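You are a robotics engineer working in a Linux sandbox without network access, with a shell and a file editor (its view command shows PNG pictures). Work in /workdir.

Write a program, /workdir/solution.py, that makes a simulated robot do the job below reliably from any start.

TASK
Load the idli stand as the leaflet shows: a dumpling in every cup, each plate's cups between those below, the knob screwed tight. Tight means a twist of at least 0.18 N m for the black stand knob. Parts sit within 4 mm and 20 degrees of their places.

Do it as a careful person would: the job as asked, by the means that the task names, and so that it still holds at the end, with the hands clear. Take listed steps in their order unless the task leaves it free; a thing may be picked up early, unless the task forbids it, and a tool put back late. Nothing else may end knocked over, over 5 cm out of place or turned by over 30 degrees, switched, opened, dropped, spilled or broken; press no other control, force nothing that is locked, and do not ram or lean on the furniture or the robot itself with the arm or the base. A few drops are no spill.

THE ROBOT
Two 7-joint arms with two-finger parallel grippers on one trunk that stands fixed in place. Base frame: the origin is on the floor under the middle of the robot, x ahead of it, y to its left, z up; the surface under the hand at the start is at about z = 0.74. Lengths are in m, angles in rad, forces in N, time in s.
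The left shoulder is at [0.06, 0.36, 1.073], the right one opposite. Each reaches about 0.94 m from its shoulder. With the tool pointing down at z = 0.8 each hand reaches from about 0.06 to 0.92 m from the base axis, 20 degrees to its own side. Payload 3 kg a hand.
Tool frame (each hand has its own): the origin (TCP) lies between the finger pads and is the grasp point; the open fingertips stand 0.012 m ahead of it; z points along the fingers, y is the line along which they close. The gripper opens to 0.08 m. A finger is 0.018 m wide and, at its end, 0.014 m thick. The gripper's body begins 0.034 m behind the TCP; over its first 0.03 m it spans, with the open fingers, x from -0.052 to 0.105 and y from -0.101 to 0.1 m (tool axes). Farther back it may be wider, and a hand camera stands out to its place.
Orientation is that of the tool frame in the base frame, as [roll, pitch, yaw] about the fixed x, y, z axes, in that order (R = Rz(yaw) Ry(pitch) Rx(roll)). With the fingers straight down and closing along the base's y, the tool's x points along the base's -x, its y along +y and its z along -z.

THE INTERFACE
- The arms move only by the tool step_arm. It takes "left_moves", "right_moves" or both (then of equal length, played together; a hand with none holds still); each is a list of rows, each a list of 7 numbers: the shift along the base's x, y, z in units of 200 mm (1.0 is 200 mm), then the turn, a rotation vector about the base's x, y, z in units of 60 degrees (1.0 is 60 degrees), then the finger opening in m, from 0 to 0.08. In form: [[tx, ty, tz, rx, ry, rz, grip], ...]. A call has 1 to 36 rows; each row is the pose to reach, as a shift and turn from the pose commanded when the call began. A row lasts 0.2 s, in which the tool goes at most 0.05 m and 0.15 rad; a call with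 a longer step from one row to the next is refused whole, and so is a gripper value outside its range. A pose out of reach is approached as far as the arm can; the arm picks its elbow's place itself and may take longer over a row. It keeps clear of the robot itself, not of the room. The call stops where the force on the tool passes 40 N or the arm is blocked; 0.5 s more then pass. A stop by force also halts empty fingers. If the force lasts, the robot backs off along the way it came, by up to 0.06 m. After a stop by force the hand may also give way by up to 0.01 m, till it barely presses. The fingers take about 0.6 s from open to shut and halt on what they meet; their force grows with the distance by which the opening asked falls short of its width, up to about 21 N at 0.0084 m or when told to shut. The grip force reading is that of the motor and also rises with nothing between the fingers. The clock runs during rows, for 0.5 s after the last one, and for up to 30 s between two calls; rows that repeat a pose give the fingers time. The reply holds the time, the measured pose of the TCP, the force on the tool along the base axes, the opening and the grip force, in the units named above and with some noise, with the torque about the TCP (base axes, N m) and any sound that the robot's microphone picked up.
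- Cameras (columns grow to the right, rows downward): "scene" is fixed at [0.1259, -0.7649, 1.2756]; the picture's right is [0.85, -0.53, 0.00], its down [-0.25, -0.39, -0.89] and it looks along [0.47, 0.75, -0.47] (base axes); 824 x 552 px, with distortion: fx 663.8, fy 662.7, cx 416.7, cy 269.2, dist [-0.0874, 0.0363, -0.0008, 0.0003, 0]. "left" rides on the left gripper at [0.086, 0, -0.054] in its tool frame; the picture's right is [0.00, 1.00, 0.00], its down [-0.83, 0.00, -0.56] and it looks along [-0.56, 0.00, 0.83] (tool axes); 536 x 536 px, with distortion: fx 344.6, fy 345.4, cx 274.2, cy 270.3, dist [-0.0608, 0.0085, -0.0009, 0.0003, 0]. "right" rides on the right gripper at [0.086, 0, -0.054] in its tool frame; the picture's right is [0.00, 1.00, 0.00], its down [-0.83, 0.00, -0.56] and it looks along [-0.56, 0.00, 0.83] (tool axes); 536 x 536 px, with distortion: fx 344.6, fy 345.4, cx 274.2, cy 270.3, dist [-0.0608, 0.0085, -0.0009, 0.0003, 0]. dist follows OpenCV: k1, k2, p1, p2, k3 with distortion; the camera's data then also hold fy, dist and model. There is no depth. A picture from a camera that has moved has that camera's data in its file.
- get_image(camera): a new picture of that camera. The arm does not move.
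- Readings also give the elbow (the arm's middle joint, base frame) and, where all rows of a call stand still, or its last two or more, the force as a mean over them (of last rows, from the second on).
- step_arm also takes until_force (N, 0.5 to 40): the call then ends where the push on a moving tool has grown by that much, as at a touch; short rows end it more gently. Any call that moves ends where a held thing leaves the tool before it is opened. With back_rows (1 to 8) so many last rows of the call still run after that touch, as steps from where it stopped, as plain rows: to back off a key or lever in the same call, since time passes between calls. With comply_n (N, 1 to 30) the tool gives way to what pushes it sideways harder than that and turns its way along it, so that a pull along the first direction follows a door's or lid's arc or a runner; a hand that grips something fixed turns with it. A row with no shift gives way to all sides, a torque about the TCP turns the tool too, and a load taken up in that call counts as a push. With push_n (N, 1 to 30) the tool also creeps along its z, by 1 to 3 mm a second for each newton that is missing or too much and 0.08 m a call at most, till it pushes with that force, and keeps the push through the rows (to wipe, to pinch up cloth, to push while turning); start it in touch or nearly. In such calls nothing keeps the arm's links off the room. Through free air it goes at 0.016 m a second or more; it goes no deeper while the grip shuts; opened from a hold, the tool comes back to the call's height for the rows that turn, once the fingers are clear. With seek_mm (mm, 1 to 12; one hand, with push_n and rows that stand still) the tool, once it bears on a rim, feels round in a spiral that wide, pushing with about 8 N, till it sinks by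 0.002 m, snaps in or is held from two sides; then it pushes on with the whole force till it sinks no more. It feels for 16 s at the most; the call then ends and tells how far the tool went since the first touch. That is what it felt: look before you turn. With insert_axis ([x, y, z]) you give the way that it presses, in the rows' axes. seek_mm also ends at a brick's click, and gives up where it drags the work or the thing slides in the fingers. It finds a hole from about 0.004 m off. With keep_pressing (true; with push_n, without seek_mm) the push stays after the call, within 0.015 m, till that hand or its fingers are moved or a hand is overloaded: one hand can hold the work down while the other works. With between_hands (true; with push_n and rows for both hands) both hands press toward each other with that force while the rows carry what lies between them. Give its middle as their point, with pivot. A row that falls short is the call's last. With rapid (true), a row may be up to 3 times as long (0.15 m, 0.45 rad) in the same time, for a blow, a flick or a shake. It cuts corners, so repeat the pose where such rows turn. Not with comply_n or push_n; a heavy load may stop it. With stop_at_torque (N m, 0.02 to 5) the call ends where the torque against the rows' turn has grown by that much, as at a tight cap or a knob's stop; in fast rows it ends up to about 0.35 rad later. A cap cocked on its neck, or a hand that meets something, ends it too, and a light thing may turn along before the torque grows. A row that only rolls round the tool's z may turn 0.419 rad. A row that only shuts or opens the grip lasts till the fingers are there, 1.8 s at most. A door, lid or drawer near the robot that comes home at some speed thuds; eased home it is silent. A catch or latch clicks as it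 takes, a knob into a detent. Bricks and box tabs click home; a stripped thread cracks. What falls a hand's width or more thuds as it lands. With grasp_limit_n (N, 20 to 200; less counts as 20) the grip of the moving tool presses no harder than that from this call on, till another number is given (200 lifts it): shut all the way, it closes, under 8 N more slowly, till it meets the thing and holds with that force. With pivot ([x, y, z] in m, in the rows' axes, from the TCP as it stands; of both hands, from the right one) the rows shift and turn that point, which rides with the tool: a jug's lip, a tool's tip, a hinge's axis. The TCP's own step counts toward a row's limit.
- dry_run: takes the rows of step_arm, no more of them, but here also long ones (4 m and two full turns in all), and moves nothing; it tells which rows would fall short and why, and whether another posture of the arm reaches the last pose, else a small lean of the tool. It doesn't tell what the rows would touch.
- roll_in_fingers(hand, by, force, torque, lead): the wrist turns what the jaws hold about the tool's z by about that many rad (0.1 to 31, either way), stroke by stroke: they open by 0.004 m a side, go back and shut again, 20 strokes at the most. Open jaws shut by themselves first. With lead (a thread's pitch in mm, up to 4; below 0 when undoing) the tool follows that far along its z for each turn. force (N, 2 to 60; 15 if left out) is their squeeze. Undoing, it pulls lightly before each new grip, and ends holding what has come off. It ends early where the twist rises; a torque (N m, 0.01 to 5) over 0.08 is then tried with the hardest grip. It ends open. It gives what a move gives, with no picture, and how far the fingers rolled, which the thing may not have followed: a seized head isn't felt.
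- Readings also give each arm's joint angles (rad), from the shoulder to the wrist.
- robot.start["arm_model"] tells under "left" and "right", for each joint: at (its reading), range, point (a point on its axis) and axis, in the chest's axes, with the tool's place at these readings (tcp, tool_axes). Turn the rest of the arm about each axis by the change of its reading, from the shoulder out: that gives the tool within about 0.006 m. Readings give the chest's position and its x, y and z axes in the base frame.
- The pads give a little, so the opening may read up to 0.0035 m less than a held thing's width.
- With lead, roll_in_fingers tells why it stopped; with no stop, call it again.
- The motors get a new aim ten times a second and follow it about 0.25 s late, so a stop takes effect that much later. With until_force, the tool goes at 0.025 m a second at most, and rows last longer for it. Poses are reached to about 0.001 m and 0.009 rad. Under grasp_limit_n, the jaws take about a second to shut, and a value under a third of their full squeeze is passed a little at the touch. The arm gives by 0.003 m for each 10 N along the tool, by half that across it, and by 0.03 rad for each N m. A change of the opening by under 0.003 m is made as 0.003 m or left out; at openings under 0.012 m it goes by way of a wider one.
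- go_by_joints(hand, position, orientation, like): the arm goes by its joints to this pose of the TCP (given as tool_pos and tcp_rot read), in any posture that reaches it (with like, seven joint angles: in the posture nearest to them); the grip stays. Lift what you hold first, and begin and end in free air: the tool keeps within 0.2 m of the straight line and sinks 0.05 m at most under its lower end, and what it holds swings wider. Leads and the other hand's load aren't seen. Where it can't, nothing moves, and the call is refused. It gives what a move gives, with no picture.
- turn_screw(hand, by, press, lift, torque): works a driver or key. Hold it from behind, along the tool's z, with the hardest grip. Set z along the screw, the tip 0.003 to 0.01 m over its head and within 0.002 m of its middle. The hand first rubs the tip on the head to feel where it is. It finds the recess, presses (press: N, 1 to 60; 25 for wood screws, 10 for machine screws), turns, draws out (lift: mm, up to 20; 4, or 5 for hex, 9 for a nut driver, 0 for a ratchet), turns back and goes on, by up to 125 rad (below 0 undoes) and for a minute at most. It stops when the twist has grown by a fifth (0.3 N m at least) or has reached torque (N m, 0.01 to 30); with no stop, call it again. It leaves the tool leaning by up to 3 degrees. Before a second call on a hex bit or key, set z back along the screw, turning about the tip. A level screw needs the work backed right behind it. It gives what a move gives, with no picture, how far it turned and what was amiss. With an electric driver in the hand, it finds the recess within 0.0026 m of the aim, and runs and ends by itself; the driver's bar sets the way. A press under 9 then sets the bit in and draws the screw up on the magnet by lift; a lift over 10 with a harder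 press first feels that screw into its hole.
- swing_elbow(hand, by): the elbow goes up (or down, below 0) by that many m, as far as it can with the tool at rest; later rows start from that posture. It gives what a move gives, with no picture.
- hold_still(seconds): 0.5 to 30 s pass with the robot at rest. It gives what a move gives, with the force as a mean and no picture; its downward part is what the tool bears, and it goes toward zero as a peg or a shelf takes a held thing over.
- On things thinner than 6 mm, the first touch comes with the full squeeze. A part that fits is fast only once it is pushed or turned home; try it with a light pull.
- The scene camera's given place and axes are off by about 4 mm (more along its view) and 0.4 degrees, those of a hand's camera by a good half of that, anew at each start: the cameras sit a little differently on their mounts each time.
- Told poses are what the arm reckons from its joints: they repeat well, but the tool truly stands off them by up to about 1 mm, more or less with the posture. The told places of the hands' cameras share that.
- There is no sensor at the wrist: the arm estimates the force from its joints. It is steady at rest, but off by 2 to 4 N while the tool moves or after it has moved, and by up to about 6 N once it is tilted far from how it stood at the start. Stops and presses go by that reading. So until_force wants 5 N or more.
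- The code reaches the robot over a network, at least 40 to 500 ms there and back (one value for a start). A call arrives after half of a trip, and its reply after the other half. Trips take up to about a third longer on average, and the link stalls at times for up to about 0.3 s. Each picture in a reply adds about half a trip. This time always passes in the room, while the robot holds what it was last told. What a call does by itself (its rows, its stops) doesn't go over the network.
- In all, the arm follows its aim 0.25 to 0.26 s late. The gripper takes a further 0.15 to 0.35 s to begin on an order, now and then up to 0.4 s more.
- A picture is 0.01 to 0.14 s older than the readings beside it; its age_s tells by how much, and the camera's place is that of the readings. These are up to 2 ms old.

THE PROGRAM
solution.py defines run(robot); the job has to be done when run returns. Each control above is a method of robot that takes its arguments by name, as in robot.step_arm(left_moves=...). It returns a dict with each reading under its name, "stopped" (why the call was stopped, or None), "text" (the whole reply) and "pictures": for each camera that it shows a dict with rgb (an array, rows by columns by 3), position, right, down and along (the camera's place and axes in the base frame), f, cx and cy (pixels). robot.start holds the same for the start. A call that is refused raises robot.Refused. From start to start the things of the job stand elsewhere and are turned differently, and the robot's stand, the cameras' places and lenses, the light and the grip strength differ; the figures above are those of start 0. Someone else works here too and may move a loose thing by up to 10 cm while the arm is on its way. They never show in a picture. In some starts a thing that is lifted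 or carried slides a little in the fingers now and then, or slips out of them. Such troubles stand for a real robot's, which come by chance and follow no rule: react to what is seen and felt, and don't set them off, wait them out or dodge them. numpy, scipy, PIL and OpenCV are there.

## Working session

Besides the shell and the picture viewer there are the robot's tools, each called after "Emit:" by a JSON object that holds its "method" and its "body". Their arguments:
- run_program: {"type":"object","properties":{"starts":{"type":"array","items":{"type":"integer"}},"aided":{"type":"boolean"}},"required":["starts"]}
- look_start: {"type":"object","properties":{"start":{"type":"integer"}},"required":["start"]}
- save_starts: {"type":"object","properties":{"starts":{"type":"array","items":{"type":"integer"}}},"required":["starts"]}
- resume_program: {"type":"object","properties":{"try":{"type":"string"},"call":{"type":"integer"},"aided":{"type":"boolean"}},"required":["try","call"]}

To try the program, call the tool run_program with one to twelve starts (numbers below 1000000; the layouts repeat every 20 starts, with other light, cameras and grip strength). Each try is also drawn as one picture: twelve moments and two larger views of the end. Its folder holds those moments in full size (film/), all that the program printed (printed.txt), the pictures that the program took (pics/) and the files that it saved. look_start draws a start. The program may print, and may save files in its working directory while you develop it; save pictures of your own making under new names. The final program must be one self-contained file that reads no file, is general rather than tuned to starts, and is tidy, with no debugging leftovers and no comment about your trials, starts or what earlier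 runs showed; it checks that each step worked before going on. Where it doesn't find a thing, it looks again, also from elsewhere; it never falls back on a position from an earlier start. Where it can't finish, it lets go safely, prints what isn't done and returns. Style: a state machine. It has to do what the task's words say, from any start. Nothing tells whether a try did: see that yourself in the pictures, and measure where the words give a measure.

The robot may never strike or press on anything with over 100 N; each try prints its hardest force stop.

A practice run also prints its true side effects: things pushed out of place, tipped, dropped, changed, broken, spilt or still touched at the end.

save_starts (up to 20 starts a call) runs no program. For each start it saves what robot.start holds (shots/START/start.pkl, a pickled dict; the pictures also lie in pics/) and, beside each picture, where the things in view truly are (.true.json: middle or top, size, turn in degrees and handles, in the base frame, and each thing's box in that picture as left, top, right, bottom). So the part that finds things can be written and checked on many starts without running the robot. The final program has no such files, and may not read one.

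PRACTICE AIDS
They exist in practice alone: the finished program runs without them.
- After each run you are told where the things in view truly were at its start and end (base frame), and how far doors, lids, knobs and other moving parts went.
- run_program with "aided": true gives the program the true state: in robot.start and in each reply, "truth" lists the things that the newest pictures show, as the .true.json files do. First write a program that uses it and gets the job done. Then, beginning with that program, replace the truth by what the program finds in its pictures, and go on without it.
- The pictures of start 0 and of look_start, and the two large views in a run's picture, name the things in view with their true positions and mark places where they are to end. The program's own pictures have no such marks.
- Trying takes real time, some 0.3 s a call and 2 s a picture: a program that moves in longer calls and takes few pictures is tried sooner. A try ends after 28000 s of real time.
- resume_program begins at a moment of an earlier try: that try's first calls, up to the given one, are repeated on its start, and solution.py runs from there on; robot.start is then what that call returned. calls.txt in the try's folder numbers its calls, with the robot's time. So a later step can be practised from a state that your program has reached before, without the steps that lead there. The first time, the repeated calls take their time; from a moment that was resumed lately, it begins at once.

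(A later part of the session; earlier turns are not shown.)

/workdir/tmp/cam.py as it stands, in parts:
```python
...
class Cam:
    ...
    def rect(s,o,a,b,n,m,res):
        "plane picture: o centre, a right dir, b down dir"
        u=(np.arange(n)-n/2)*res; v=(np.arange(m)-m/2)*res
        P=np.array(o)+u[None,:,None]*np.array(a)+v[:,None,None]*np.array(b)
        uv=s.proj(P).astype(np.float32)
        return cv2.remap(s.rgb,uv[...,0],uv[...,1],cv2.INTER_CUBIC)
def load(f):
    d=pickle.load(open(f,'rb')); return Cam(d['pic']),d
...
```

```bash
cd /workdir; for s in 1 3 6 9 12 15; do echo == $s; grep -i short runs/011_start$s/printed.txt | cut -c1-200; done; cat tmp/mont.py; ls runs/011_start1 runs/011_start1/pics | head -70
```

```text
== 1
short left [0.706, 0.18, 0.965] 0 0.6632251157578453 0.014269197594819396
short left [0.706, 0.08, 0.965] 0 0.6632251157578453 0.10754784981579127
short right [ 0.67971418 -0.08        1.04709358] 0 0.5934119456780721 0.017526913840503203
short right [0.706, 0.18, 0.965] 0 0.6632251157578453 0.1754933901889185
short right [0.706, 0.08, 0.965] 0 0.6632251157578453 0.10252116854581789
== 3
short left [0.648, -0.030000000000000002, 0.965] 0 0.6632251157578453 0.06630399686293428
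short right [ 0.67971418 -0.08        1.04709358] 0 0.5934119456780721 0.01964699868775526
short right [0.648, 0.07, 0.965] 0 0.6632251157578453 0.05437186772587455
== 6
short left [0.663, -0.001999999999999995, 0.965] 0 0.6632251157578453 0.03404834797754514
short left [0.663, -0.10200000000000001, 0.965] 0 0.6632251157578453 0.1289032970873903
short right [ 0.67971418 -0.08        1.04709358] 0 0.5934119456780721 0.01996721038897818
short right [0.663, -0.001999999999999995, 0.965] 0 0.6632251157578453 0.03578714853128146
== 9
short left [0.702, 0.116, 0.965] 0 0.6632251157578453 0.029856155144291418
short left [0.702, 0.016, 0.965] 0 0.6632251157578453 0.12264049086659755
short right [ 0.67971418 -0.08        1.04709358] 0 0.5934119456780721 0.017524456160504312
short right [0.702, 0.116, 0.965] 0 0.6632251157578453 0.13581262827881652
short right [0.702, 0.016, 0.965] 0 0.6632251157578453 0.07139257664491452
== 12
short right [ 0.67971418 -0.08        1.04709358] 0 0.5934119456780721 0.02013613364026823
== 15
short left [0.6829999999999999, 0.125, 0.965] 0 0.6632251157578453 0.005170106381884179
short left [0.6829999999999999, 0.024999999999999994, 0.965] 0 0.6632251157578453 0.09821104825832988
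short right [ 0.67971418 -0.08        1.04709358] 0 0.5934119456780721 0.019231222470963014
short right [0.6829999999999999, 0.125, 0.965] 0 0.6632251157578453 0.12455512835688459
short right [0.6829999999999999, 0.024999999999999994, 0.965] 0 0.6632251157578453 0.06005622365750271
import sys,cv2,numpy as np
out=sys.argv[1]; cols=int(sys.argv[2]); sc=float(sys.argv[3]); fs=sys.argv[4:]
ims=[]
for f in fs:
    rot=f.endswith('@'); f=f.rstrip('@')
    im=cv2.imread(f)
    if rot: im=cv2.rotate(im,cv2.ROTATE_180)
    im=cv2.resize(im,None,fx=sc,fy=sc,interpolation=cv2.INTER_CUBIC if sc>1 else cv2.INTER_AREA)
    cv2.putText(im,f.split('/')[-1][:-4],(5,15),0,0.5,(0,255,255),1); ims.append(im)
H=max(i.shape[0] for i in ims); W=max(i.shape[1] for i in ims)
rows=(len(ims)+cols-1)//cols
T=np.zeros((rows*H,cols*W,3),np.uint8)
for k,i in enumerate(ims): T[k//cols*H:k//cols*H+i.shape[0],k%cols*W:k%cols*W+i.shape[1]]=i
cv2.imwrite(out,T)
runs/011_start1:
calls.txt
data.pkl
film
film.png
pics
printed.txt
solution.py

runs/011_start1/pics:
000_left.json
000_left.png
000_right.json
000_right.png
000_scene.json
000_scene.png
003_left.json
003_left.png
006_left.json
006_left.png
008_left.json
008_left.png
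011_left.json
011_left.png
013_left.json
013_left.png
016_left.json
016_left.png
018_left.json
018_left.png
021_left.json
021_left.png
023_left.json
023_left.png
027_left.json
027_left.png
030_left.json
030_left.png
034_right.json
034_right.png
036_right.json
036_right.png
038_right.json
038_right.png
041_right.json
041_right.png
044_right.json
044_right.png
046_right.json
046_right.png
049_right.json
049_right.png
051_right.json
051_right.png
054_right.json
054_right.png
058_right.json
058_right.png
060_right.json
060_right.png
```

```bash
cd /workdir; python tmp/mont.py tmp/m.png 4 0.75 $(ls runs/011_start3/pics/*_left.png | tail -n +2) ; python tmp/mont.py tmp/m2.png 4 0.75 $(ls runs/011_start9/pics/*_right.png | tail -n +2); python -c "
import pickle
d=pickle.load(open('runs/011_start3/data.pkl','rb'))
print(d[0]['pic'].keys()); 
for t in d[0]['truth']: print(t)
s=pickle.load(open('shots/0/start.pkl','rb')); print(s.keys()); print(s['arm_model'])
"
```

```text
dict_keys(['position', 'right', 'down', 'along', 'f', 'cx', 'cy', 'fy', 'dist', 'model', 'age_s', 'rgb'])
{'name': 'idli stand', 'centre': [0.538, 0.02, 0.826], 'size': [0.12, 0.12, 0.172], 'yaw': -100.0, 'tilt': 0, 'foot_top_z': [0.74, 0.912]}
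{'name': 'idli plate', 'centre': [0.402, 0.369, 0.756], 'size': [0.156, 0.156, 0.024], 'yaw': -89.0, 'tilt': 0, 'foot_top_z': [0.744, 0.768]}
{'name': 'rice dumpling', 'centre': [0.455, 0.243, 0.761], 'size': [0.038, 0.038, 0.034], 'yaw': -89.0, 'tilt': 0, 'foot_top_z': [0.744, 0.778]}
{'name': 'rice dumpling', 'centre': [0.53, 0.244, 0.761], 'size': [0.038, 0.038, 0.034], 'yaw': -39.0, 'tilt': 0, 'foot_top_z': [0.744, 0.778]}
{'name': 'rice dumpling', 'centre': [0.605, 0.244, 0.761], 'size': [0.038, 0.038, 0.034], 'yaw': 11.0, 'tilt': 0, 'foot_top_z': [0.744, 0.778]}
{'name': 'steel spacer', 'centre': [0.365, 0.24, 0.754], 'size': [0.018, 0.018, 0.02], 'yaw': -89.0, 'tilt': 0, 'foot_top_z': [0.744, 0.764]}
{'name': 'idli plate', 'centre': [0.42, -0.328, 0.756], 'size': [0.156, 0.156, 0.024], 'yaw': -79.0, 'tilt': 0, 'foot_top_z': [0.744, 0.768]}
{'name': 'rice dumpling', 'centre': [0.481, -0.205, 0.761], 'size': [0.038, 0.038, 0.034], 'yaw': -74.0, 'tilt': 0, 'foot_top_z': [0.744, 0.778]}
{'name': 'rice dumpling', 'centre': [0.556, -0.211, 0.761], 'size': [0.038, 0.038, 0.034], 'yaw': -24.0, 'tilt': 0, 'foot_top_z': [0.744, 0.778]}
{'name': 'rice dumpling', 'centre': [0.63, -0.216, 0.761], 'size': [0.038, 0.038, 0.034], 'yaw': 26.0, 'tilt': 0, 'foot_top_z': [0.744, 0.778]}
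{'name': 'steel spacer', 'centre': [0.391, -0.197, 0.754], 'size': [0.018, 0.018, 0.02], 'yaw': -94.0, 'tilt': 0, 'foot_top_z': [0.744, 0.764]}
{'name': 'idli plate', 'centre': [0.576, 0.371, 0.756], 'size': [0.156, 0.156, 0.024], 'yaw': -59.0, 'tilt': 0, 'foot_top_z': [0.744, 0.768]}
{'name': 'rice dumpling', 'centre': [0.456, 0.173, 0.761], 'size': [0.038, 0.038, 0.034], 'yaw': -49.0, 'tilt': 0, 'foot_top_z': [0.744, 0.778]}
{'name': 'rice dumpling', 'centre': [0.531, 0.174, 0.761], 'size': [0.038, 0.038, 0.034], 'yaw': 1.0, 'tilt': 0, 'foot_top_z': [0.744, 0.778]}
{'name': 'rice dumpling', 'centre': [0.606, 0.174, 0.761], 'size': [0.038, 0.038, 0.034], 'yaw': 51.0, 'tilt': 0, 'foot_top_z': [0.744, 0.778]}
{'name': 'steel spacer', 'centre': [0.441, 0.033, 0.75], 'size': [0.018, 0.018, 0.02], 'yaw': 165.0, 'tilt': 0, 'foot_top_z': [0.74, 0.76]}
dict_keys(['stopped', 'text', 't', 'left_tool_pos', 'left_tcp_rot', 'left_contact_force', 'left_moment', 'left_finger_gap', 'left_gripper_force', 'left_joint angles', 'left_elbow', 'right_tool_pos', 'right_tcp_rot', 'right_contact_force', 'right_moment', 'right_finger_gap', 'right_gripper_force', 'right_joint angles', 'right_elbow', 'chest position', 'chest axes', 'pictures', 'arm_model'])
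{'left': {'at': [0.20944, 0.03211, 0.08744, 2.25374, -0.00314, 0.85521, 0.30002], 'range': [[-2.86234, 2.86234], [-1.72788, 1.72788], [-2.86234, 2.86234], [0.10472, 3.03687], [-2.86234, 2.86234], [-0.57596, 3.12414], [-3.64774, 2.07694]], 'point': [[0.06, 0.36, 0.0], [0.06, 0.36, 0.0], [0.0699, 0.3579, 0.3158], [0.1488, 0.3338, 0.3132], [0.4776, 0.2326, 0.1237], [0.4776, 0.2326, 0.1237], [0.5617, 0.2066, 0.0168]], 'axis': [[0.0, 0.0, -1.0], [0.208, 0.9781, 0.0], [-0.0314, 0.0067, -0.9995], [0.2926, 0.9562, -0.0028], [-0.7215, 0.2227, 0.6556], [0.2946, 0.9556, -0.0004], [-0.0004, 0.0005, 1.0]], 'slides': [False, False, False, False, False, False, False], 'tcp': [0.5618, 0.2066, -0.0832], 'tool_axes': [[-1.0, -0.001, -0.0004], [-0.001, 1.0, -0.0005], [0.0004, -0.0005, -1.0]]}, 'right': {'at': [0.2152, -0.01292, 0.07226, 2.1129, 0.00052, 1.04161, 0.28693], 'range': [[-2.86234, 2.86234], [-1.72788, 1.72788], [-2.86234, 2.86234], [0.10472, 3.03687], [-2.86234, 2.86234], [-0.57596, 3.12414], [-3.64774, 2.07694]], 'point': [[0.06, -0.36, 0.0], [0.06, -0.36, 0.0], [0.056, -0.3609, 0.316], [0.1351, -0.3375, 0.317], [0.493, -0.2318, 0.1944], [0.493, -0.2318, 0.1944], [0.5774, -0.2069, 0.0874]], 'axis': [[0.0, 0.0, 1.0], [-0.2136, 0.9769, 0.0], [-0.0126, -0.0028, 0.9999], [-0.2836, 0.9589, -0.0009], [0.8279, 0.2444, -0.5048], [-0.2834, 0.959, -0.0005], [0.0001, -0.0005, -1.0]], 'slides': [False, False, False, False, False, False, False], 'tcp': [0.5774, -0.2069, -0.0126], 'tool_axes': [[-1.0, -0.0004, -0.0001], [-0.0004, 1.0, -0.0005], [0.0001, -0.0005, -1.0]]}}
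```

View /workdir/tmp/m.png

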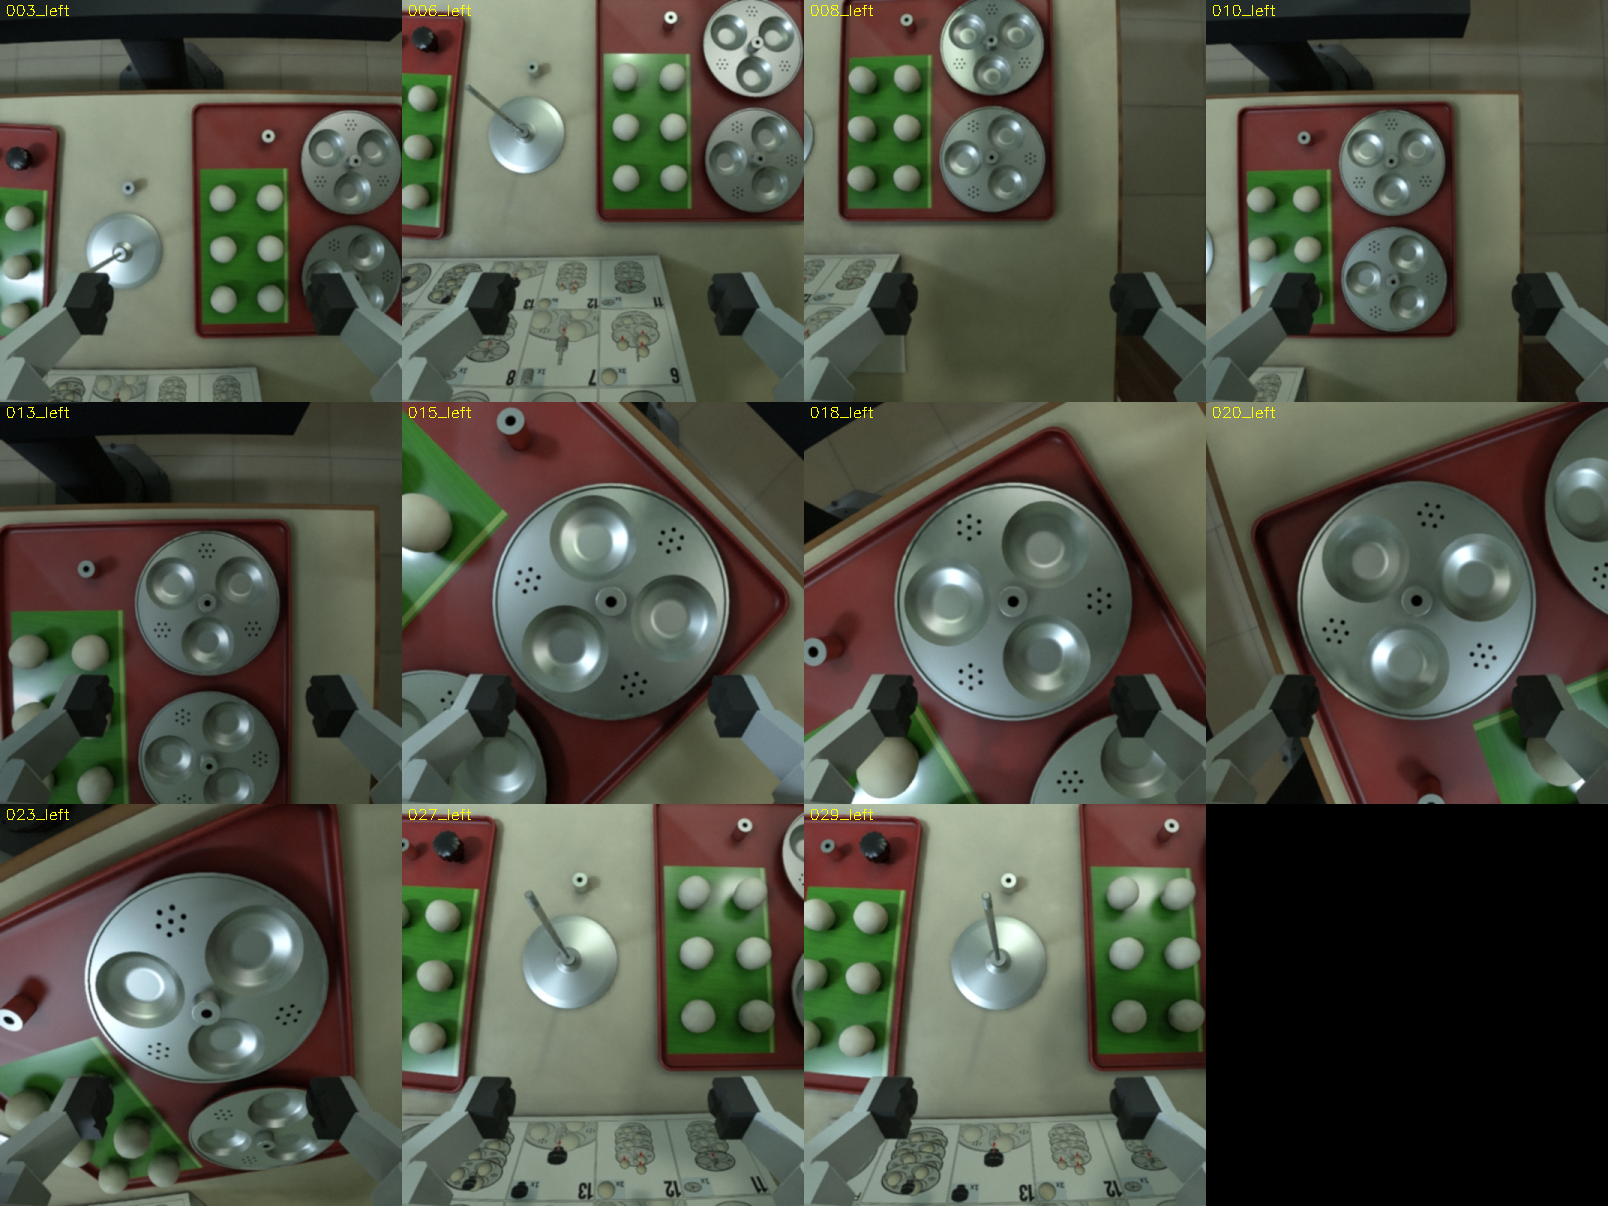

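View /workdir/tmp/m2.png

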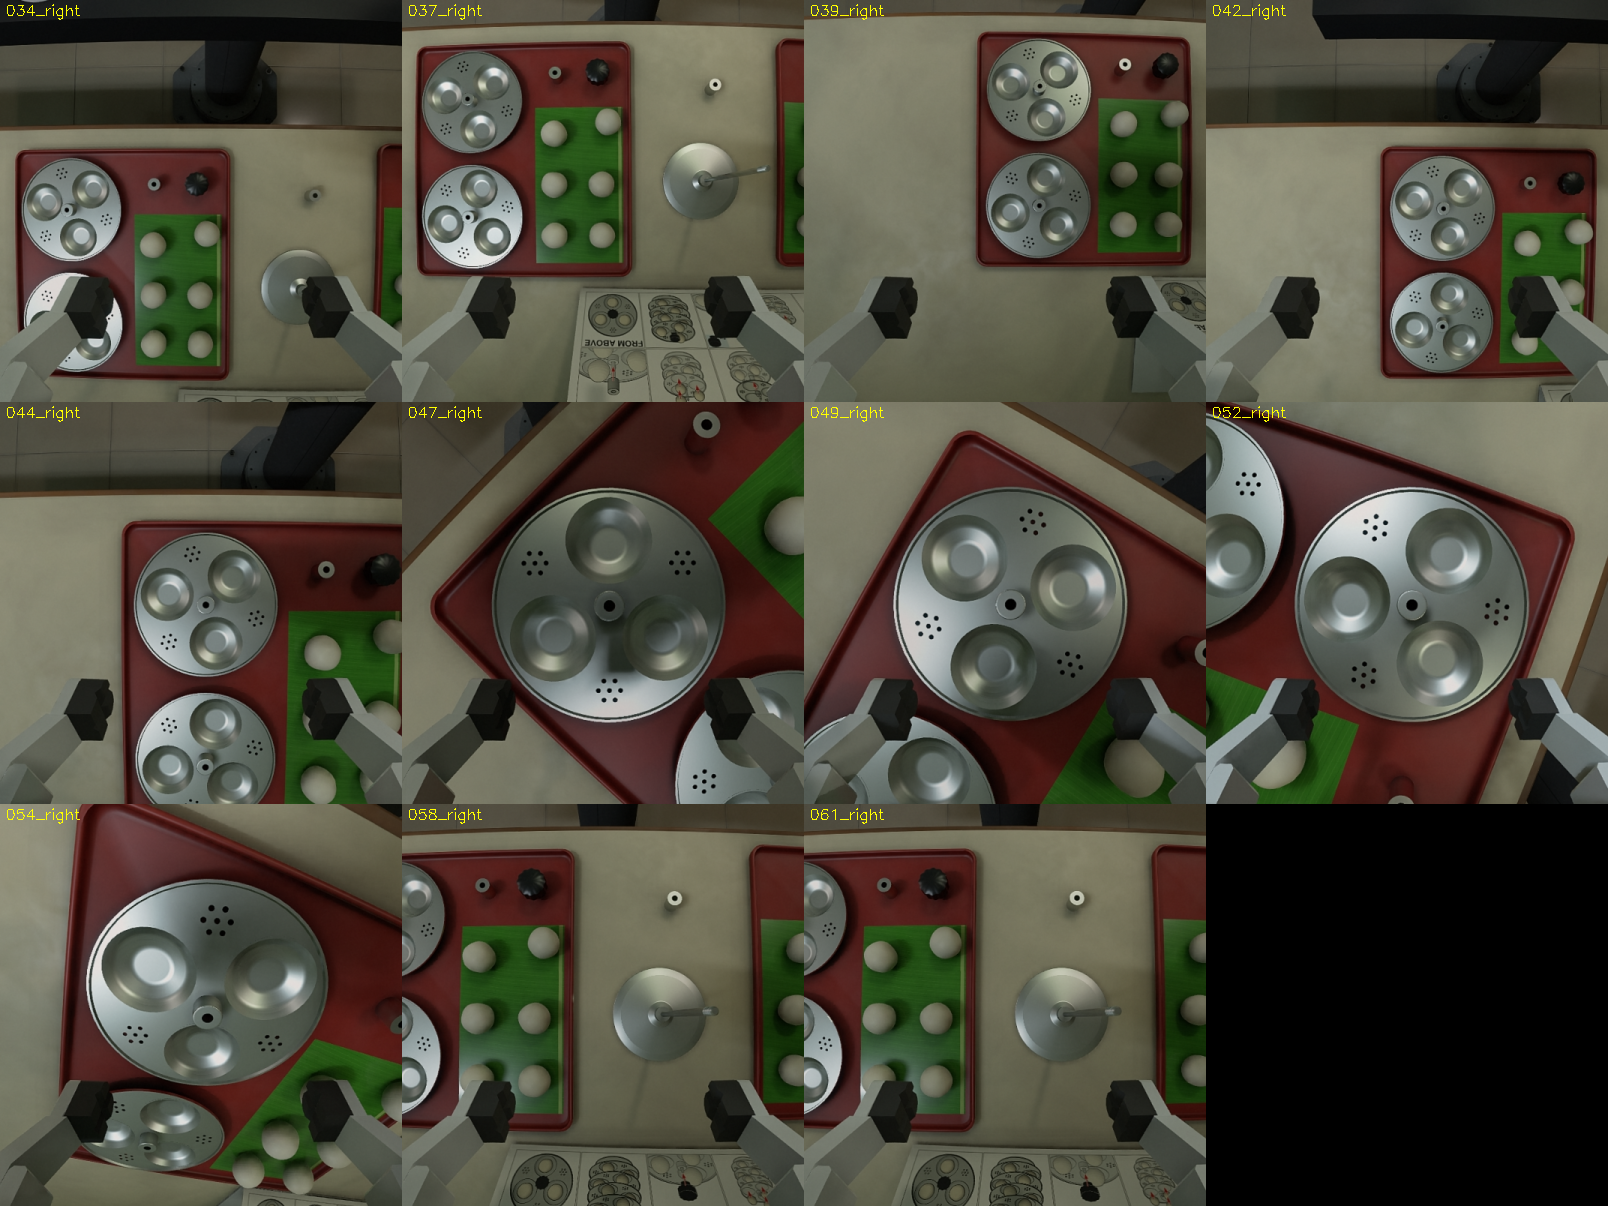

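```bash
cd /workdir; ls runs/00[3-9]*/*.pkl runs/010*/*.pkl 2>/dev/null | tr '\n' ' '; cat > tmp/z1.py <<'E'
import sys; sys.path.insert(0,'tmp')
from cam import *
ims=[]
for s in (1,3,6,9,12,15):
    D=pickle.load(open(f'runs/011_start{s}/data.pkl','rb'))
    st=[t for d in D for t in d['truth'] if 'stand' in t['name']][0]['centre']
    for d in D:
        if d['tag']!='rod': continue
        c=Cam(d['pic']); a=np.array([st[0],st[1],0.86]); v=a-c.o; v[2]=0; v/=np.linalg.norm(v)
        ims.append(c.rect(a,[v[1],-v[0],0],[0,0,-1],130,480,0.0003)[...,::-1])
cv2.imwrite('tmp/m.png',np.vstack([np.hstack(ims[:12]),np.hstack(ims[12:])]))
E
python tmp/z1.py
```

```text
runs/003_start0/knob_grasp.pkl runs/003_start0/leaf0.pkl runs/003_start0/leaf1.pkl runs/003_start0/leaf2.pkl runs/003_start0/leaf3.pkl runs/003_start0/plate_grasp.pkl runs/003_start0/plate_top.pkl runs/003_start0/rod_top.pkl runs/003_start0/scene.pkl runs/003_start0/spacer_grasp.pkl runs/004_start0/held0.pkl runs/004_start0/held1.pkl runs/004_start0/side_hand.pkl runs/004_start0/side_plate.pkl runs/004_start0/side_plate2.pkl runs/004_start0/side_stand.pkl runs/004_start0/side_stand2.pkl runs/004_start0/side_under.pkl runs/005_start0/dump.pkl runs/005_start0/dump2.pkl runs/005_start0/p1.pkl runs/005_start0/p2.pkl runs/005_start0/side_stand.pkl runs/005_start0/sp.pkl runs/006_start0/lift.pkl runs/006_start0/p_above.pkl runs/006_start0/p_deep.pkl runs/006_start0/p_side.pkl runs/006_start0/past.pkl runs/006_start0/post.pkl runs/006_start0/pre.pkl runs/006_start0/s_above.pkl runs/006_start0/s_deep.pkl runs/006_start0/s_side.pkl runs/006_start0/sp.pkl runs/006_start0/spre.pkl runs/007_start0/d0.pkl runs/007_start0/d120.pkl runs/007_start0/d240.pkl runs/007_start0/knob0.pkl runs/007_start0/knob1.pkl runs/007_start0/knob2.pkl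 runs/007_start0/knob3.pkl runs/007_start0/knob_held.pkl runs/007_start0/knob_side.pkl runs/008_start0/a.pkl runs/008_start0/b.pkl runs/008_start0/c.pkl runs/009_start0/a.pkl runs/009_start0/b.pkl runs/009_start0/c.pkl 
```

View /workdir/tmp/m.png

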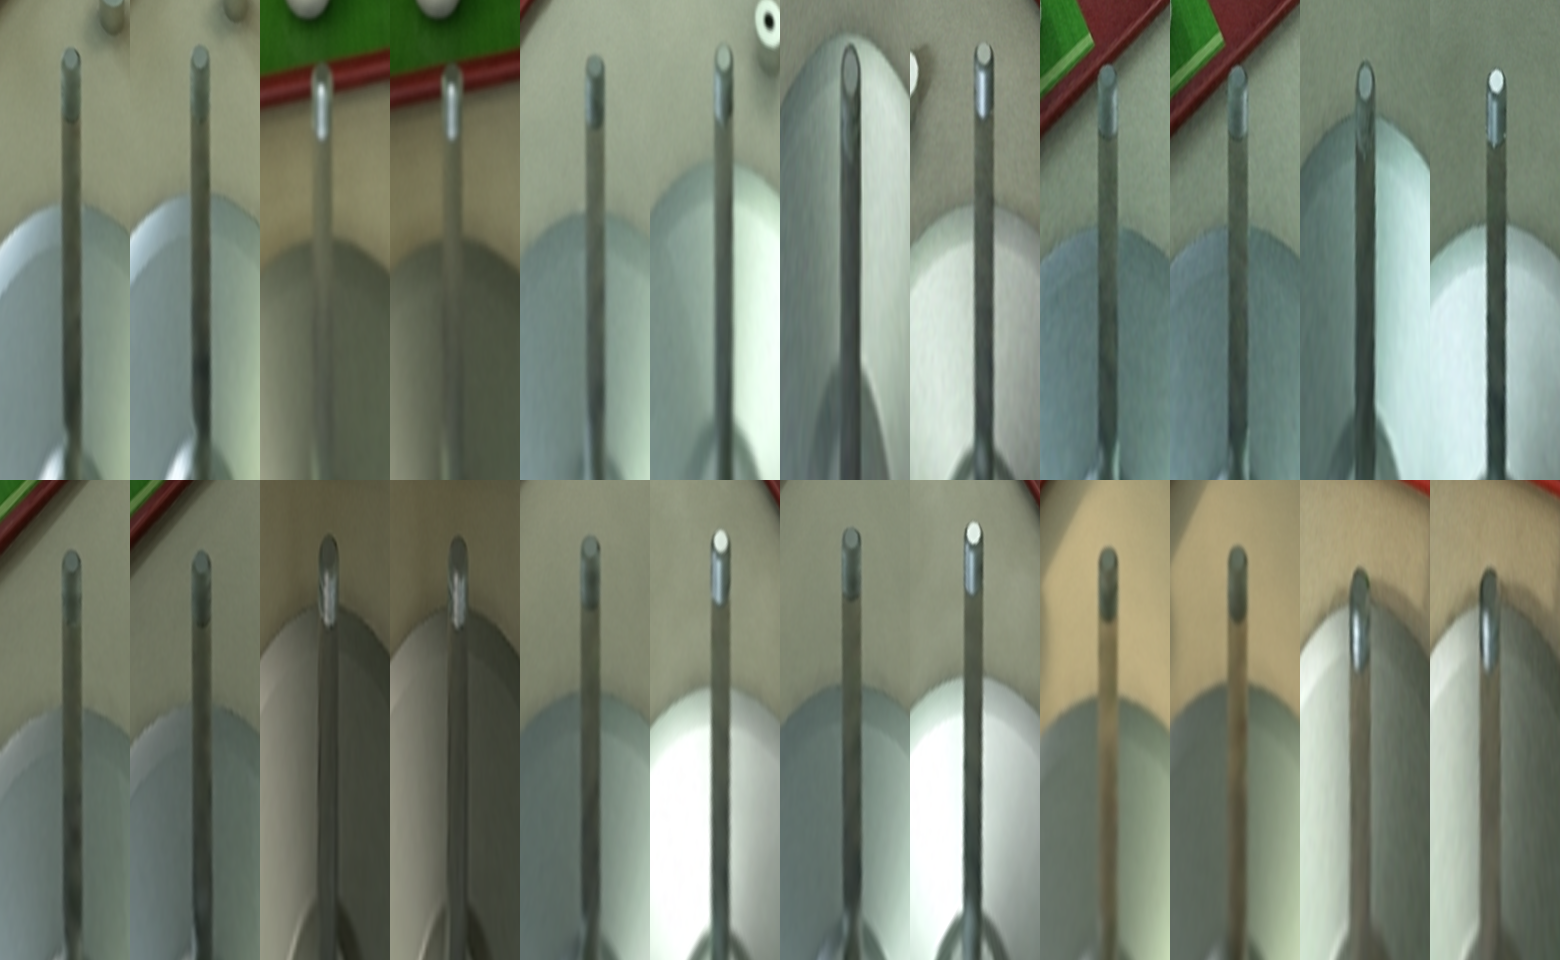

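```bash
cd /workdir; cat > tmp/z2.py <<'E'
import sys; sys.path.insert(0,'tmp')
from cam import *
fs=['006_start0/pre','006_start0/lift','006_start0/past','006_start0/post','006_start0/spre','006_start0/sp','006_start0/s_above','007_start0/knob0','007_start0/knob_held','007_start0/d120','005_start0/dump','005_start0/dump2']
ims=[]
for f in fs:
    d=pickle.load(open(f'runs/{f}.pkl','rb')); im=d['pic']['rgb'][...,::-1].copy()
    im=cv2.resize(im,(402,402),interpolation=cv2.INTER_AREA) if im.shape[0]==536 else np.zeros((402,402,3),np.uint8)
    cv2.putText(im,f,(5,15),0,0.5,(0,255,255),1); ims.append(im)
cv2.imwrite('tmp/m.png',np.vstack([np.hstack(ims[k:k+4]) for k in (0,4,8)]))
E
python tmp/z2.py; python - <<'E'
import json,glob,numpy as np
for s in range(20):
    T={}
    for f in glob.glob(f'/workdir/shots/{s}/**/*.true.json',recursive=True):
        J=json.load(open(f)); J=J if isinstance(J,list) else J.get('things',J)
        for t in J: T[(t['name'],tuple(t['centre']))]=t
    T=list(T.values())
    g=lambda n:[t for t in T if n in t['name']]
    print(s,sorted(set(t['name'] for t in T)) if s==0 else '', [ (t['centre'],t['size'],t['yaw']) for t in g('leafl')], [t['centre'][:2] for t in g('idli stand')], max(t['centre'][0] for t in g('dumpl')), max(t['centre'][0] for t in g('plate')))
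E
```

```text
0 ['idli plate', 'idli stand', 'rice dumpling', 'steel spacer'] [] [[0.54, 0.061]] 0.672 0.644
1  [] [[0.596, 0.13]] 0.679 0.651
2  [] [[0.514, 0.046]] 0.624 0.595
3  [] [[0.538, 0.02]] 0.63 0.576
4  [] [[0.485, 0.162]] 0.572 0.544
5  [] [[0.487, 0.059]] 0.583 0.544
6  [] [[0.553, -0.052]] 0.683 0.624
7  [] [[0.492, 0.068]] 0.632 0.608
8  [] [[0.548, -0.006]] 0.622 0.594
9  [] [[0.592, 0.066]] 0.672 0.635
10  [] [[0.586, 0.02]] 0.678 0.65
11  [] [[0.496, 0.063]] 0.633 0.596
12  [] [[0.472, 0.02]] 0.579 0.548
13  [] [[0.509, 0.074]] 0.631 0.59
14  [] [[0.466, 0.062]] 0.58 0.531
15  [] [[0.573, 0.075]] 0.675 0.647
16  [] [[0.513, 0.015]] 0.631 0.569
17  [] [[0.538, -0.037]] 0.683 0.655
18  [] [[0.576, 0.038]] 0.684 0.652
19  [] [[0.436, 0.042]] 0.583 0.531
```

View /workdir/tmp/m.png

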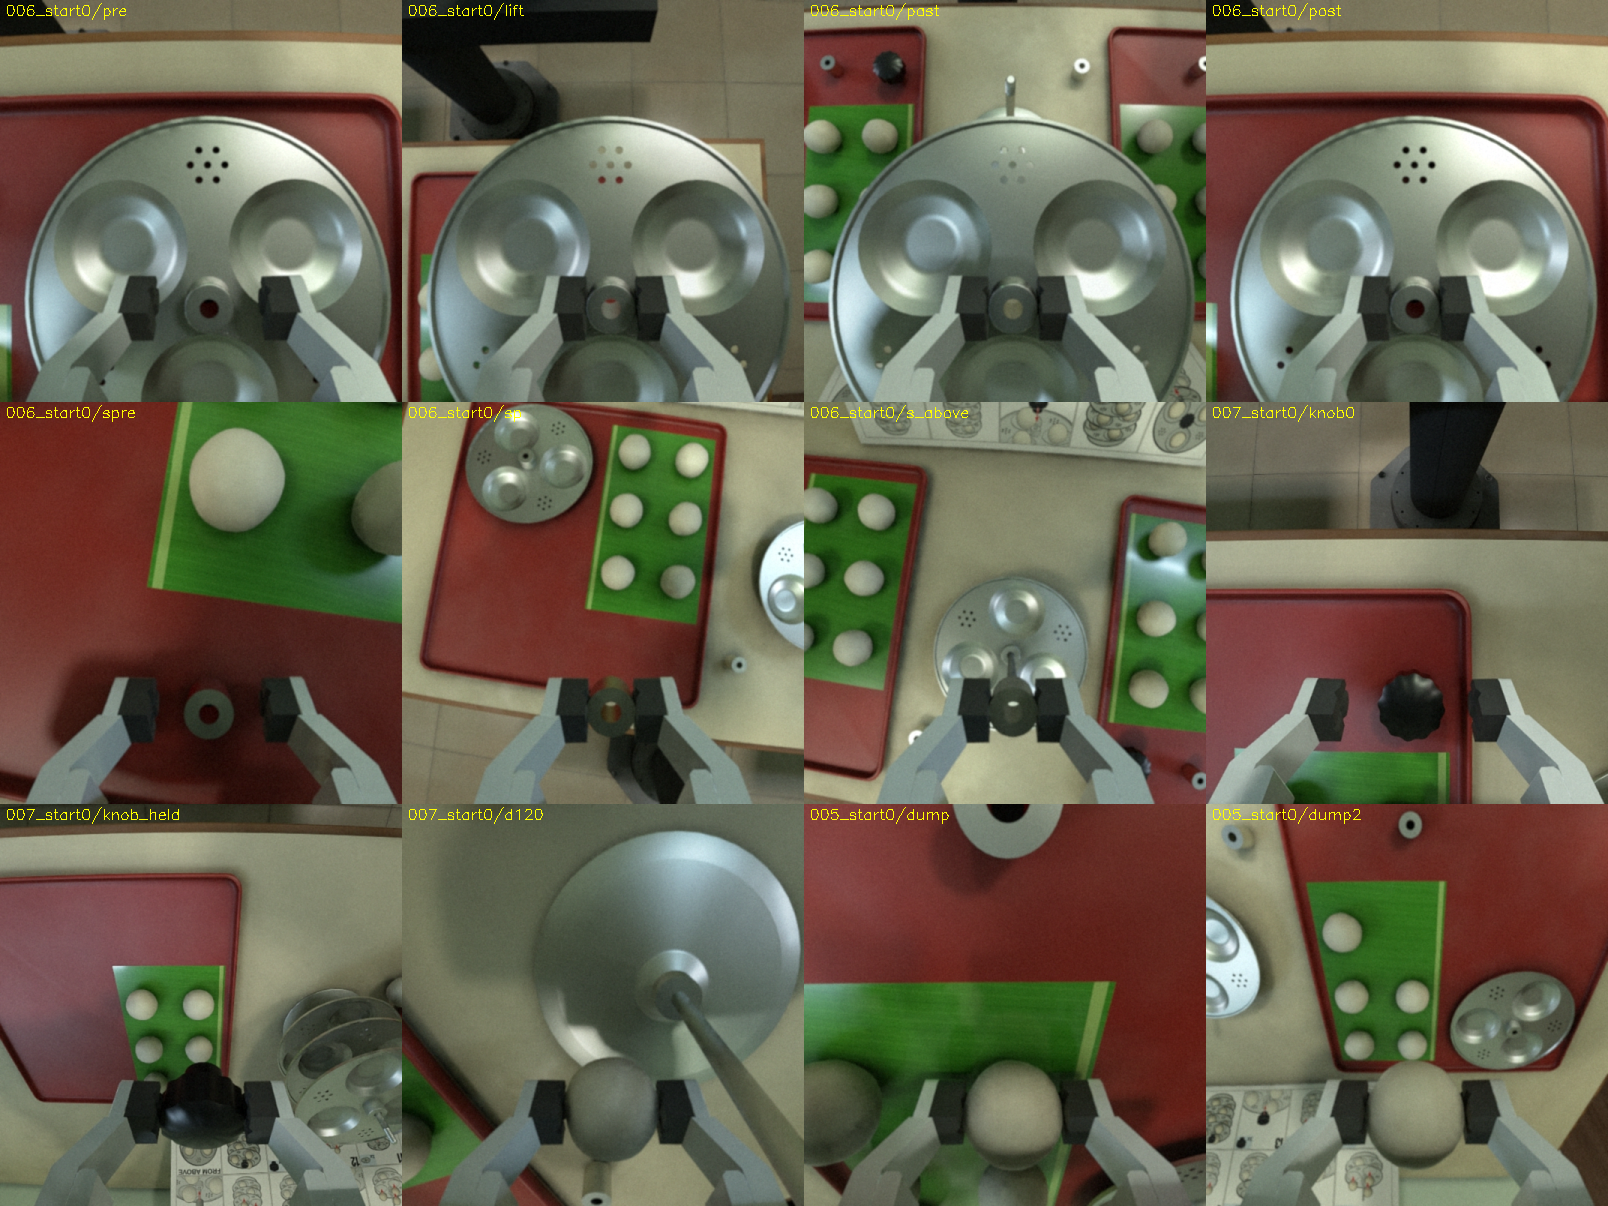

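```bash
cd /workdir; cat > src/a_vision.py <<'E'
import cv2
import numpy as np
from scipy.optimize import least_squares
from scipy.spatial.transform import Rotation

deg = np.radians
UP = np.array([0.0, 0.0, 1.0])


def unit(v):
    return v / np.linalg.norm(v, axis=-1, keepdims=True)


def wrap(angle, period=2 * np.pi):
    return (angle + period / 2) % period - period / 2


def heading(angle):
    return np.stack([np.cos(angle), np.sin(angle), np.zeros_like(angle)], -1)


def apart(a, b):
    """Horizontal distance."""
    return np.linalg.norm(np.asarray(a)[..., :2] - np.asarray(b)[..., :2], axis=-1)


def arc(radius, z, count, middle=(0.0, 0.0, 0.0), span=(0.0, 360.0)):
    """Points on a level circle, each with its tangent."""
    angle = deg(span[0] + (span[1] - span[0]) * (np.arange(count) + 0.5) / count)
    return np.hstack([middle + radius * heading(angle) + z * UP, heading(angle + np.pi / 2)])


def flanks(radius, low, high, count):
    """The two sides of an upright cylinder that is seen from the x axis."""
    return np.array([[0, y, z, 0, 0, 1] for y in (-radius, radius) for z in np.linspace(low, high, count)])


class Outline:
    """Edges of a thing about its origin.

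    A pose is (x, y, z, yaw, tilt about x, tilt about y). An "upright" outline
    turns its x axis to the camera, a "round" one its z axis.
    """

    def __init__(self, *parts, facing=None):
        self.points, self.tangents = np.hsplit(np.vstack(parts), 2)
        self.facing = facing

    def placed(self, poses, eye):
        poses = np.atleast_2d(poses)
        sight = unit(eye - poses[:, :3])
        if self.facing:
            side = unit(np.cross(UP, sight) + 1e-9)
            top = sight if self.facing == "round" else np.broadcast_to(UP, sight.shape)
            axes = np.stack([np.cross(side, top), side, top], 1)
        else:
            axes = Rotation.from_euler("zxy", poses[:, 3:]).as_matrix().transpose(0, 2, 1)
        return poses[:, None, :3] + self.points @ axes, self.tangents @ axes


class View:
    """A hand camera's picture with the camera's place."""

    def __init__(self, picture, tool, tool_axes, gap, mount):
        self.picture = picture
        self.rgb = cv2.GaussianBlur(picture["rgb"].astype(np.float32), (0, 0), 0.7)
        self.lens = np.array([[picture["f"], 0, picture["cx"]], [0, picture["fy"], picture["cy"]], [0, 0, 1]])
        self.dist = np.array(picture["dist"], float)
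        self.remount(mount)
        self.clear = self.free_of_fingers(tool, tool_axes, gap)
        tone = np.log(self.rgb + 25)
        dx, dy = (cv2.Scharr(tone, cv2.CV_32F, *order) / 32 for order in ((1, 0), (0, 1)))
        self.edges = np.dstack([(dx * dx).mean(2), (dx * dy).mean(2), (dy * dy).mean(2), np.ones_like(self.clear)])
        self.grain = 6 * np.median(self.edges[..., 0] + self.edges[..., 2]) + 1e-5
        self.edges *= self.clear[..., None]

    def remount(self, mount):
        """Corrects the camera's told place by a shift and a turn in its own axes."""
        told = Rotation.from_matrix([self.picture[key] for key in ("right", "down", "along")]).as_matrix()
        self.eye = np.array(self.picture["position"]) + mount[:3] @ told
        self.axes = Rotation.from_rotvec(mount[3:]).as_matrix() @ told

    def free_of_fingers(self, tool, tool_axes, gap):
        clear = np.ones(self.rgb.shape[:2], np.float32)
        for sign in (-1, 1):
            corners = [(x, sign * (gap / 2 + y), z) for x in (-0.01, 0.01)
                       for y, z in ((-0.001, 0.014), (0.017, 0.014), (-0.001, -0.012), (0.03, -0.012))]
            root = [(x, sign * (gap / 2 + y), z) for x in (-0.012, 0.014)
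                    for y, z in ((0.004, -0.004), (0.02, 0.002), (0.02, -0.036), (0.05, -0.03))]
            for block in (corners, root):
                pixels = self.project(tool + np.array(block) @ tool_axes.T)
                cv2.fillConvexPoly(clear, cv2.convexHull(pixels.astype(np.int32)), 0)
        return clear

    def project(self, points):
        x, y, z = np.moveaxis((points - self.eye) @ self.axes.T, -1, 0)
        z = np.maximum(z, 1e-3)
        x, y = np.clip(x / z, -2, 2), np.clip(y / z, -2, 2)
        k1, k2, p1, p2, k3 = self.dist
        r2 = x * x + y * y
        scale = 1 + r2 * (k1 + r2 * (k2 + r2 * k3))
        u = x * scale + 2 * p1 * x * y + p2 * (r2 + 2 * x * x)
        v = y * scale + 2 * p2 * x * y + p1 * (r2 + 2 * y * y)
        return np.stack([u * self.lens[0, 0] + self.lens[0, 2], v * self.lens[1, 1] + self.lens[1, 2]], -1)

    def on_level(self, pixels, z):
        flat = cv2.undistortPoints(pixels.reshape(-1, 1, 2).astype(float), self.lens, self.dist)[:, 0]
        rays = np.c_[flat, np.ones(len(flat))] @ self.axes
        return self.eye + rays * ((z - self.eye[2]) / np.minimum(rays[:, 2:], -0.05))

    @staticmethod
    def sample(image, pixels):
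        pixels = pixels.astype(np.float32)
        rows = pixels.reshape(len(pixels), -1, 2)
        parts = [cv2.remap(image, rows[k:k + 30000], None, cv2.INTER_LINEAR) for k in range(0, len(rows), 30000)]
        return np.concatenate(parts).reshape(pixels.shape[:-1] + image.shape[2:])

    def colours(self, points):
        """The colours at those of the points that are in plain sight."""
        pixels = self.project(points)
        return self.sample(self.rgb, pixels)[self.sample(self.clear, pixels) > 0.99]

    def trace(self, outline, poses):
        """Where the outline falls in the picture, and its normals there."""
        points, tangents = outline.placed(poses, self.eye)
        pixels = self.project(points)
        along = unit(self.project(points + 1e-4 * tangents) - pixels + 1e-9)
        return pixels, along[..., ::-1] * (-1, 1)

    def edge_across(self, pixels, normals):
        """The squared contrast across the normals, that in all ways, and visibility."""
        xx, xy, yy, seen = np.moveaxis(self.sample(self.edges, pixels), -1, 0)
        nx, ny = np.moveaxis(normals, -1, 0)
        return xx * nx * nx + 2 * xy * nx * ny + yy * ny * ny, xx + yy, seen

    def match(self, outline, poses, least_seen=0.6):
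        """How well the picture's edges follow the outline at each pose; 1 is best."""
        poses, scores = np.atleast_2d(poses), []
        for chunk in np.array_split(poses, 1 + len(poses) * len(outline.points) // 200000):
            across, total, seen = self.edge_across(*self.trace(outline, chunk))
            agreement = (2 * across - total) / (total + self.grain)
            scores.append(agreement.sum(1) / np.maximum(seen.sum(1), least_seen * seen.shape[1]))
        return np.concatenate(scores)

    def search(self, outline, z, least, most):
        """The best poses of an outline on a level, over the whole picture."""
        grid = np.stack(np.meshgrid(*(np.arange(0, n, 2) for n in self.clear.shape[::-1])), -1)
        spots = self.on_level(grid, z)
        poses = np.c_[spots, np.zeros_like(spots)]
        scores = self.match(outline, poses).astype(np.float32).reshape(grid.shape[:2])
        peaks = np.flatnonzero((scores >= cv2.dilate(scores, np.ones((7, 7)))) & (scores > least))
        return poses[peaks[np.argsort(-scores.flat[peaks])][:most]]

    def snap(self, outline, pose, reach):
        """The edge nearest to each point of the outline: pixel, normal and weight."""
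        pixels, normals = (a[0] for a in self.trace(outline, pose))
        steps = np.linspace(-reach, reach, 25)
        across, total, seen = self.edge_across(pixels[:, None] + steps[:, None] * normals[:, None], normals[:, None])
        height = np.sqrt(np.maximum(across, 0)) * (1 - 0.3 * (steps / reach) ** 2)
        best, rows = height.argmax(1), np.arange(len(pixels))
        near = np.maximum(height - 0.7 * height.max(1, keepdims=True), 0) * (abs(steps - steps[best, None]) < 1.3)
        offset = (near * steps).sum(1) / (near.sum(1) + 1e-9)
        weight = np.maximum(2 * across - total, 0)[rows, best] / (total[rows, best] + 2 * self.grain)
        weight *= (best > 0) & (best < len(steps) - 1) & (seen.min(1) > 0.99)
        return pixels + offset[:, None] * normals, normals, weight

    def misfit(self, outline, pose, snapped):
        pixels, normals, weight = snapped
        return ((self.project(outline.placed(pose, self.eye)[0][0]) - pixels) * normals).sum(1) * weight


def lattice(pose, **spans):
    """Poses round a pose; a span is (how far, step)."""
    names = ("x", "y", "z", "yaw", "tilt_x", "tilt_y")
    steps = [np.arange(-spans[n][0], spans[n][0] + 1e-9, spans[n][1]) if n in spans else [0.0] for n in names]
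    return pose + np.stack(np.meshgrid(*steps), -1).reshape(-1, 6)


def best_of(views, outline, poses):
    return poses[np.argmax(sum(view.match(outline, poses) for view in views))]


def refine(views, outline, pose, free):
    """Draws the outline onto the edges of the pictures by the free parts of its pose."""
    pose = np.array(pose, float)
    for reach in (3.0, 2.0, 1.5):
        snapped, start = [view.snap(outline, pose, reach) for view in views], pose.copy()

        def misfit(change):
            pose[free] = start[free] + change * 1e-3
            return np.concatenate([v.misfit(outline, pose, s) for v, s in zip(views, snapped)] + [0.02 * change])

        misfit(least_squares(misfit, np.zeros(len(free)), loss="soft_l1", f_scale=0.3, diff_step=None).x)
    return pose
E
cat > tmp/data.py <<'E'
import sys,pickle,json,glob,numpy as np,cv2
sys.path.insert(0,'/workdir/src')
from scipy.spatial.transform import Rotation
def run11(s):
    return pickle.load(open(f'/workdir/runs/011_start{s}/data.pkl','rb'))
def shots(s):
    st=pickle.load(open(f'/workdir/shots/{s}/start.pkl','rb')); T={}
    for f in glob.glob(f'/workdir/shots/{s}/**/*.true.json',recursive=True):
        J=json.load(open(f)); J=J if isinstance(J,list) else J.get('things',J)
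        for t in J: T[(t['name'],tuple(t['centre']))]=t
    return [dict(tag='start',side=h,pic=st['pictures'][h],pos=np.array(st[h+'_tool_pos']),rot=Rotation.from_euler('xyz',st[h+'_tcp_rot']).as_matrix(),truth=list(T.values())) for h in('left','right')]
def old(f,side=None):
    d=pickle.load(open(f'/workdir/runs/{f}.pkl','rb')); L=d['last']
    side=side or min(('left','right'),key=lambda h:np.linalg.norm(np.array(L[h+'_tool_pos'])-d['pic']['position']))
    return dict(tag=f,side=side,pic=d['pic'],pos=np.array(L[side+'_tool_pos']),rot=Rotation.from_euler('xyz',L[side+'_tcp_rot']).as_matrix(),gap=L[side+'_finger_gap'],truth=d.get('truth'))
def tile(ims,cols,out):
    H=max(i.shape[0] for i in ims); W=max(i.shape[1] for i in ims); rows=(len(ims)+cols-1)//cols
    T=np.zeros((rows*H,cols*W,3),np.uint8)
    for k,i in enumerate(ims): T[k//cols*H:k//cols*H+i.shape[0],k%cols*W:k%cols*W+i.shape[1]]=i
    cv2.imwrite(out,T[...,::-1])
E
cat > tmp/t1.py <<'E'
from data import *
from a_vision import *
ims=[]
for d in [old('006_start0/pre'),old('006_start0/past'),old('006_start0/sp'),old('007_start0/knob_held'),old('005_start0/dump'),run11(3)[5]]:
    v=View(d['pic'],d['pos'],d['rot'],d.get('gap',0.08),np.zeros(6))
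    im=d['pic']['rgb'].copy(); im[v.clear<.5]=im[v.clear<.5]*0.6+[100,0,100]; ims.append(im); print(v.grain**.5)
tile(ims,3,'/workdir/tmp/m.png')
E
cd tmp; python t1.py
```

```text
0.030692657
0.033030875
0.03394264
0.02981232
0.037897307
0.02499135
```

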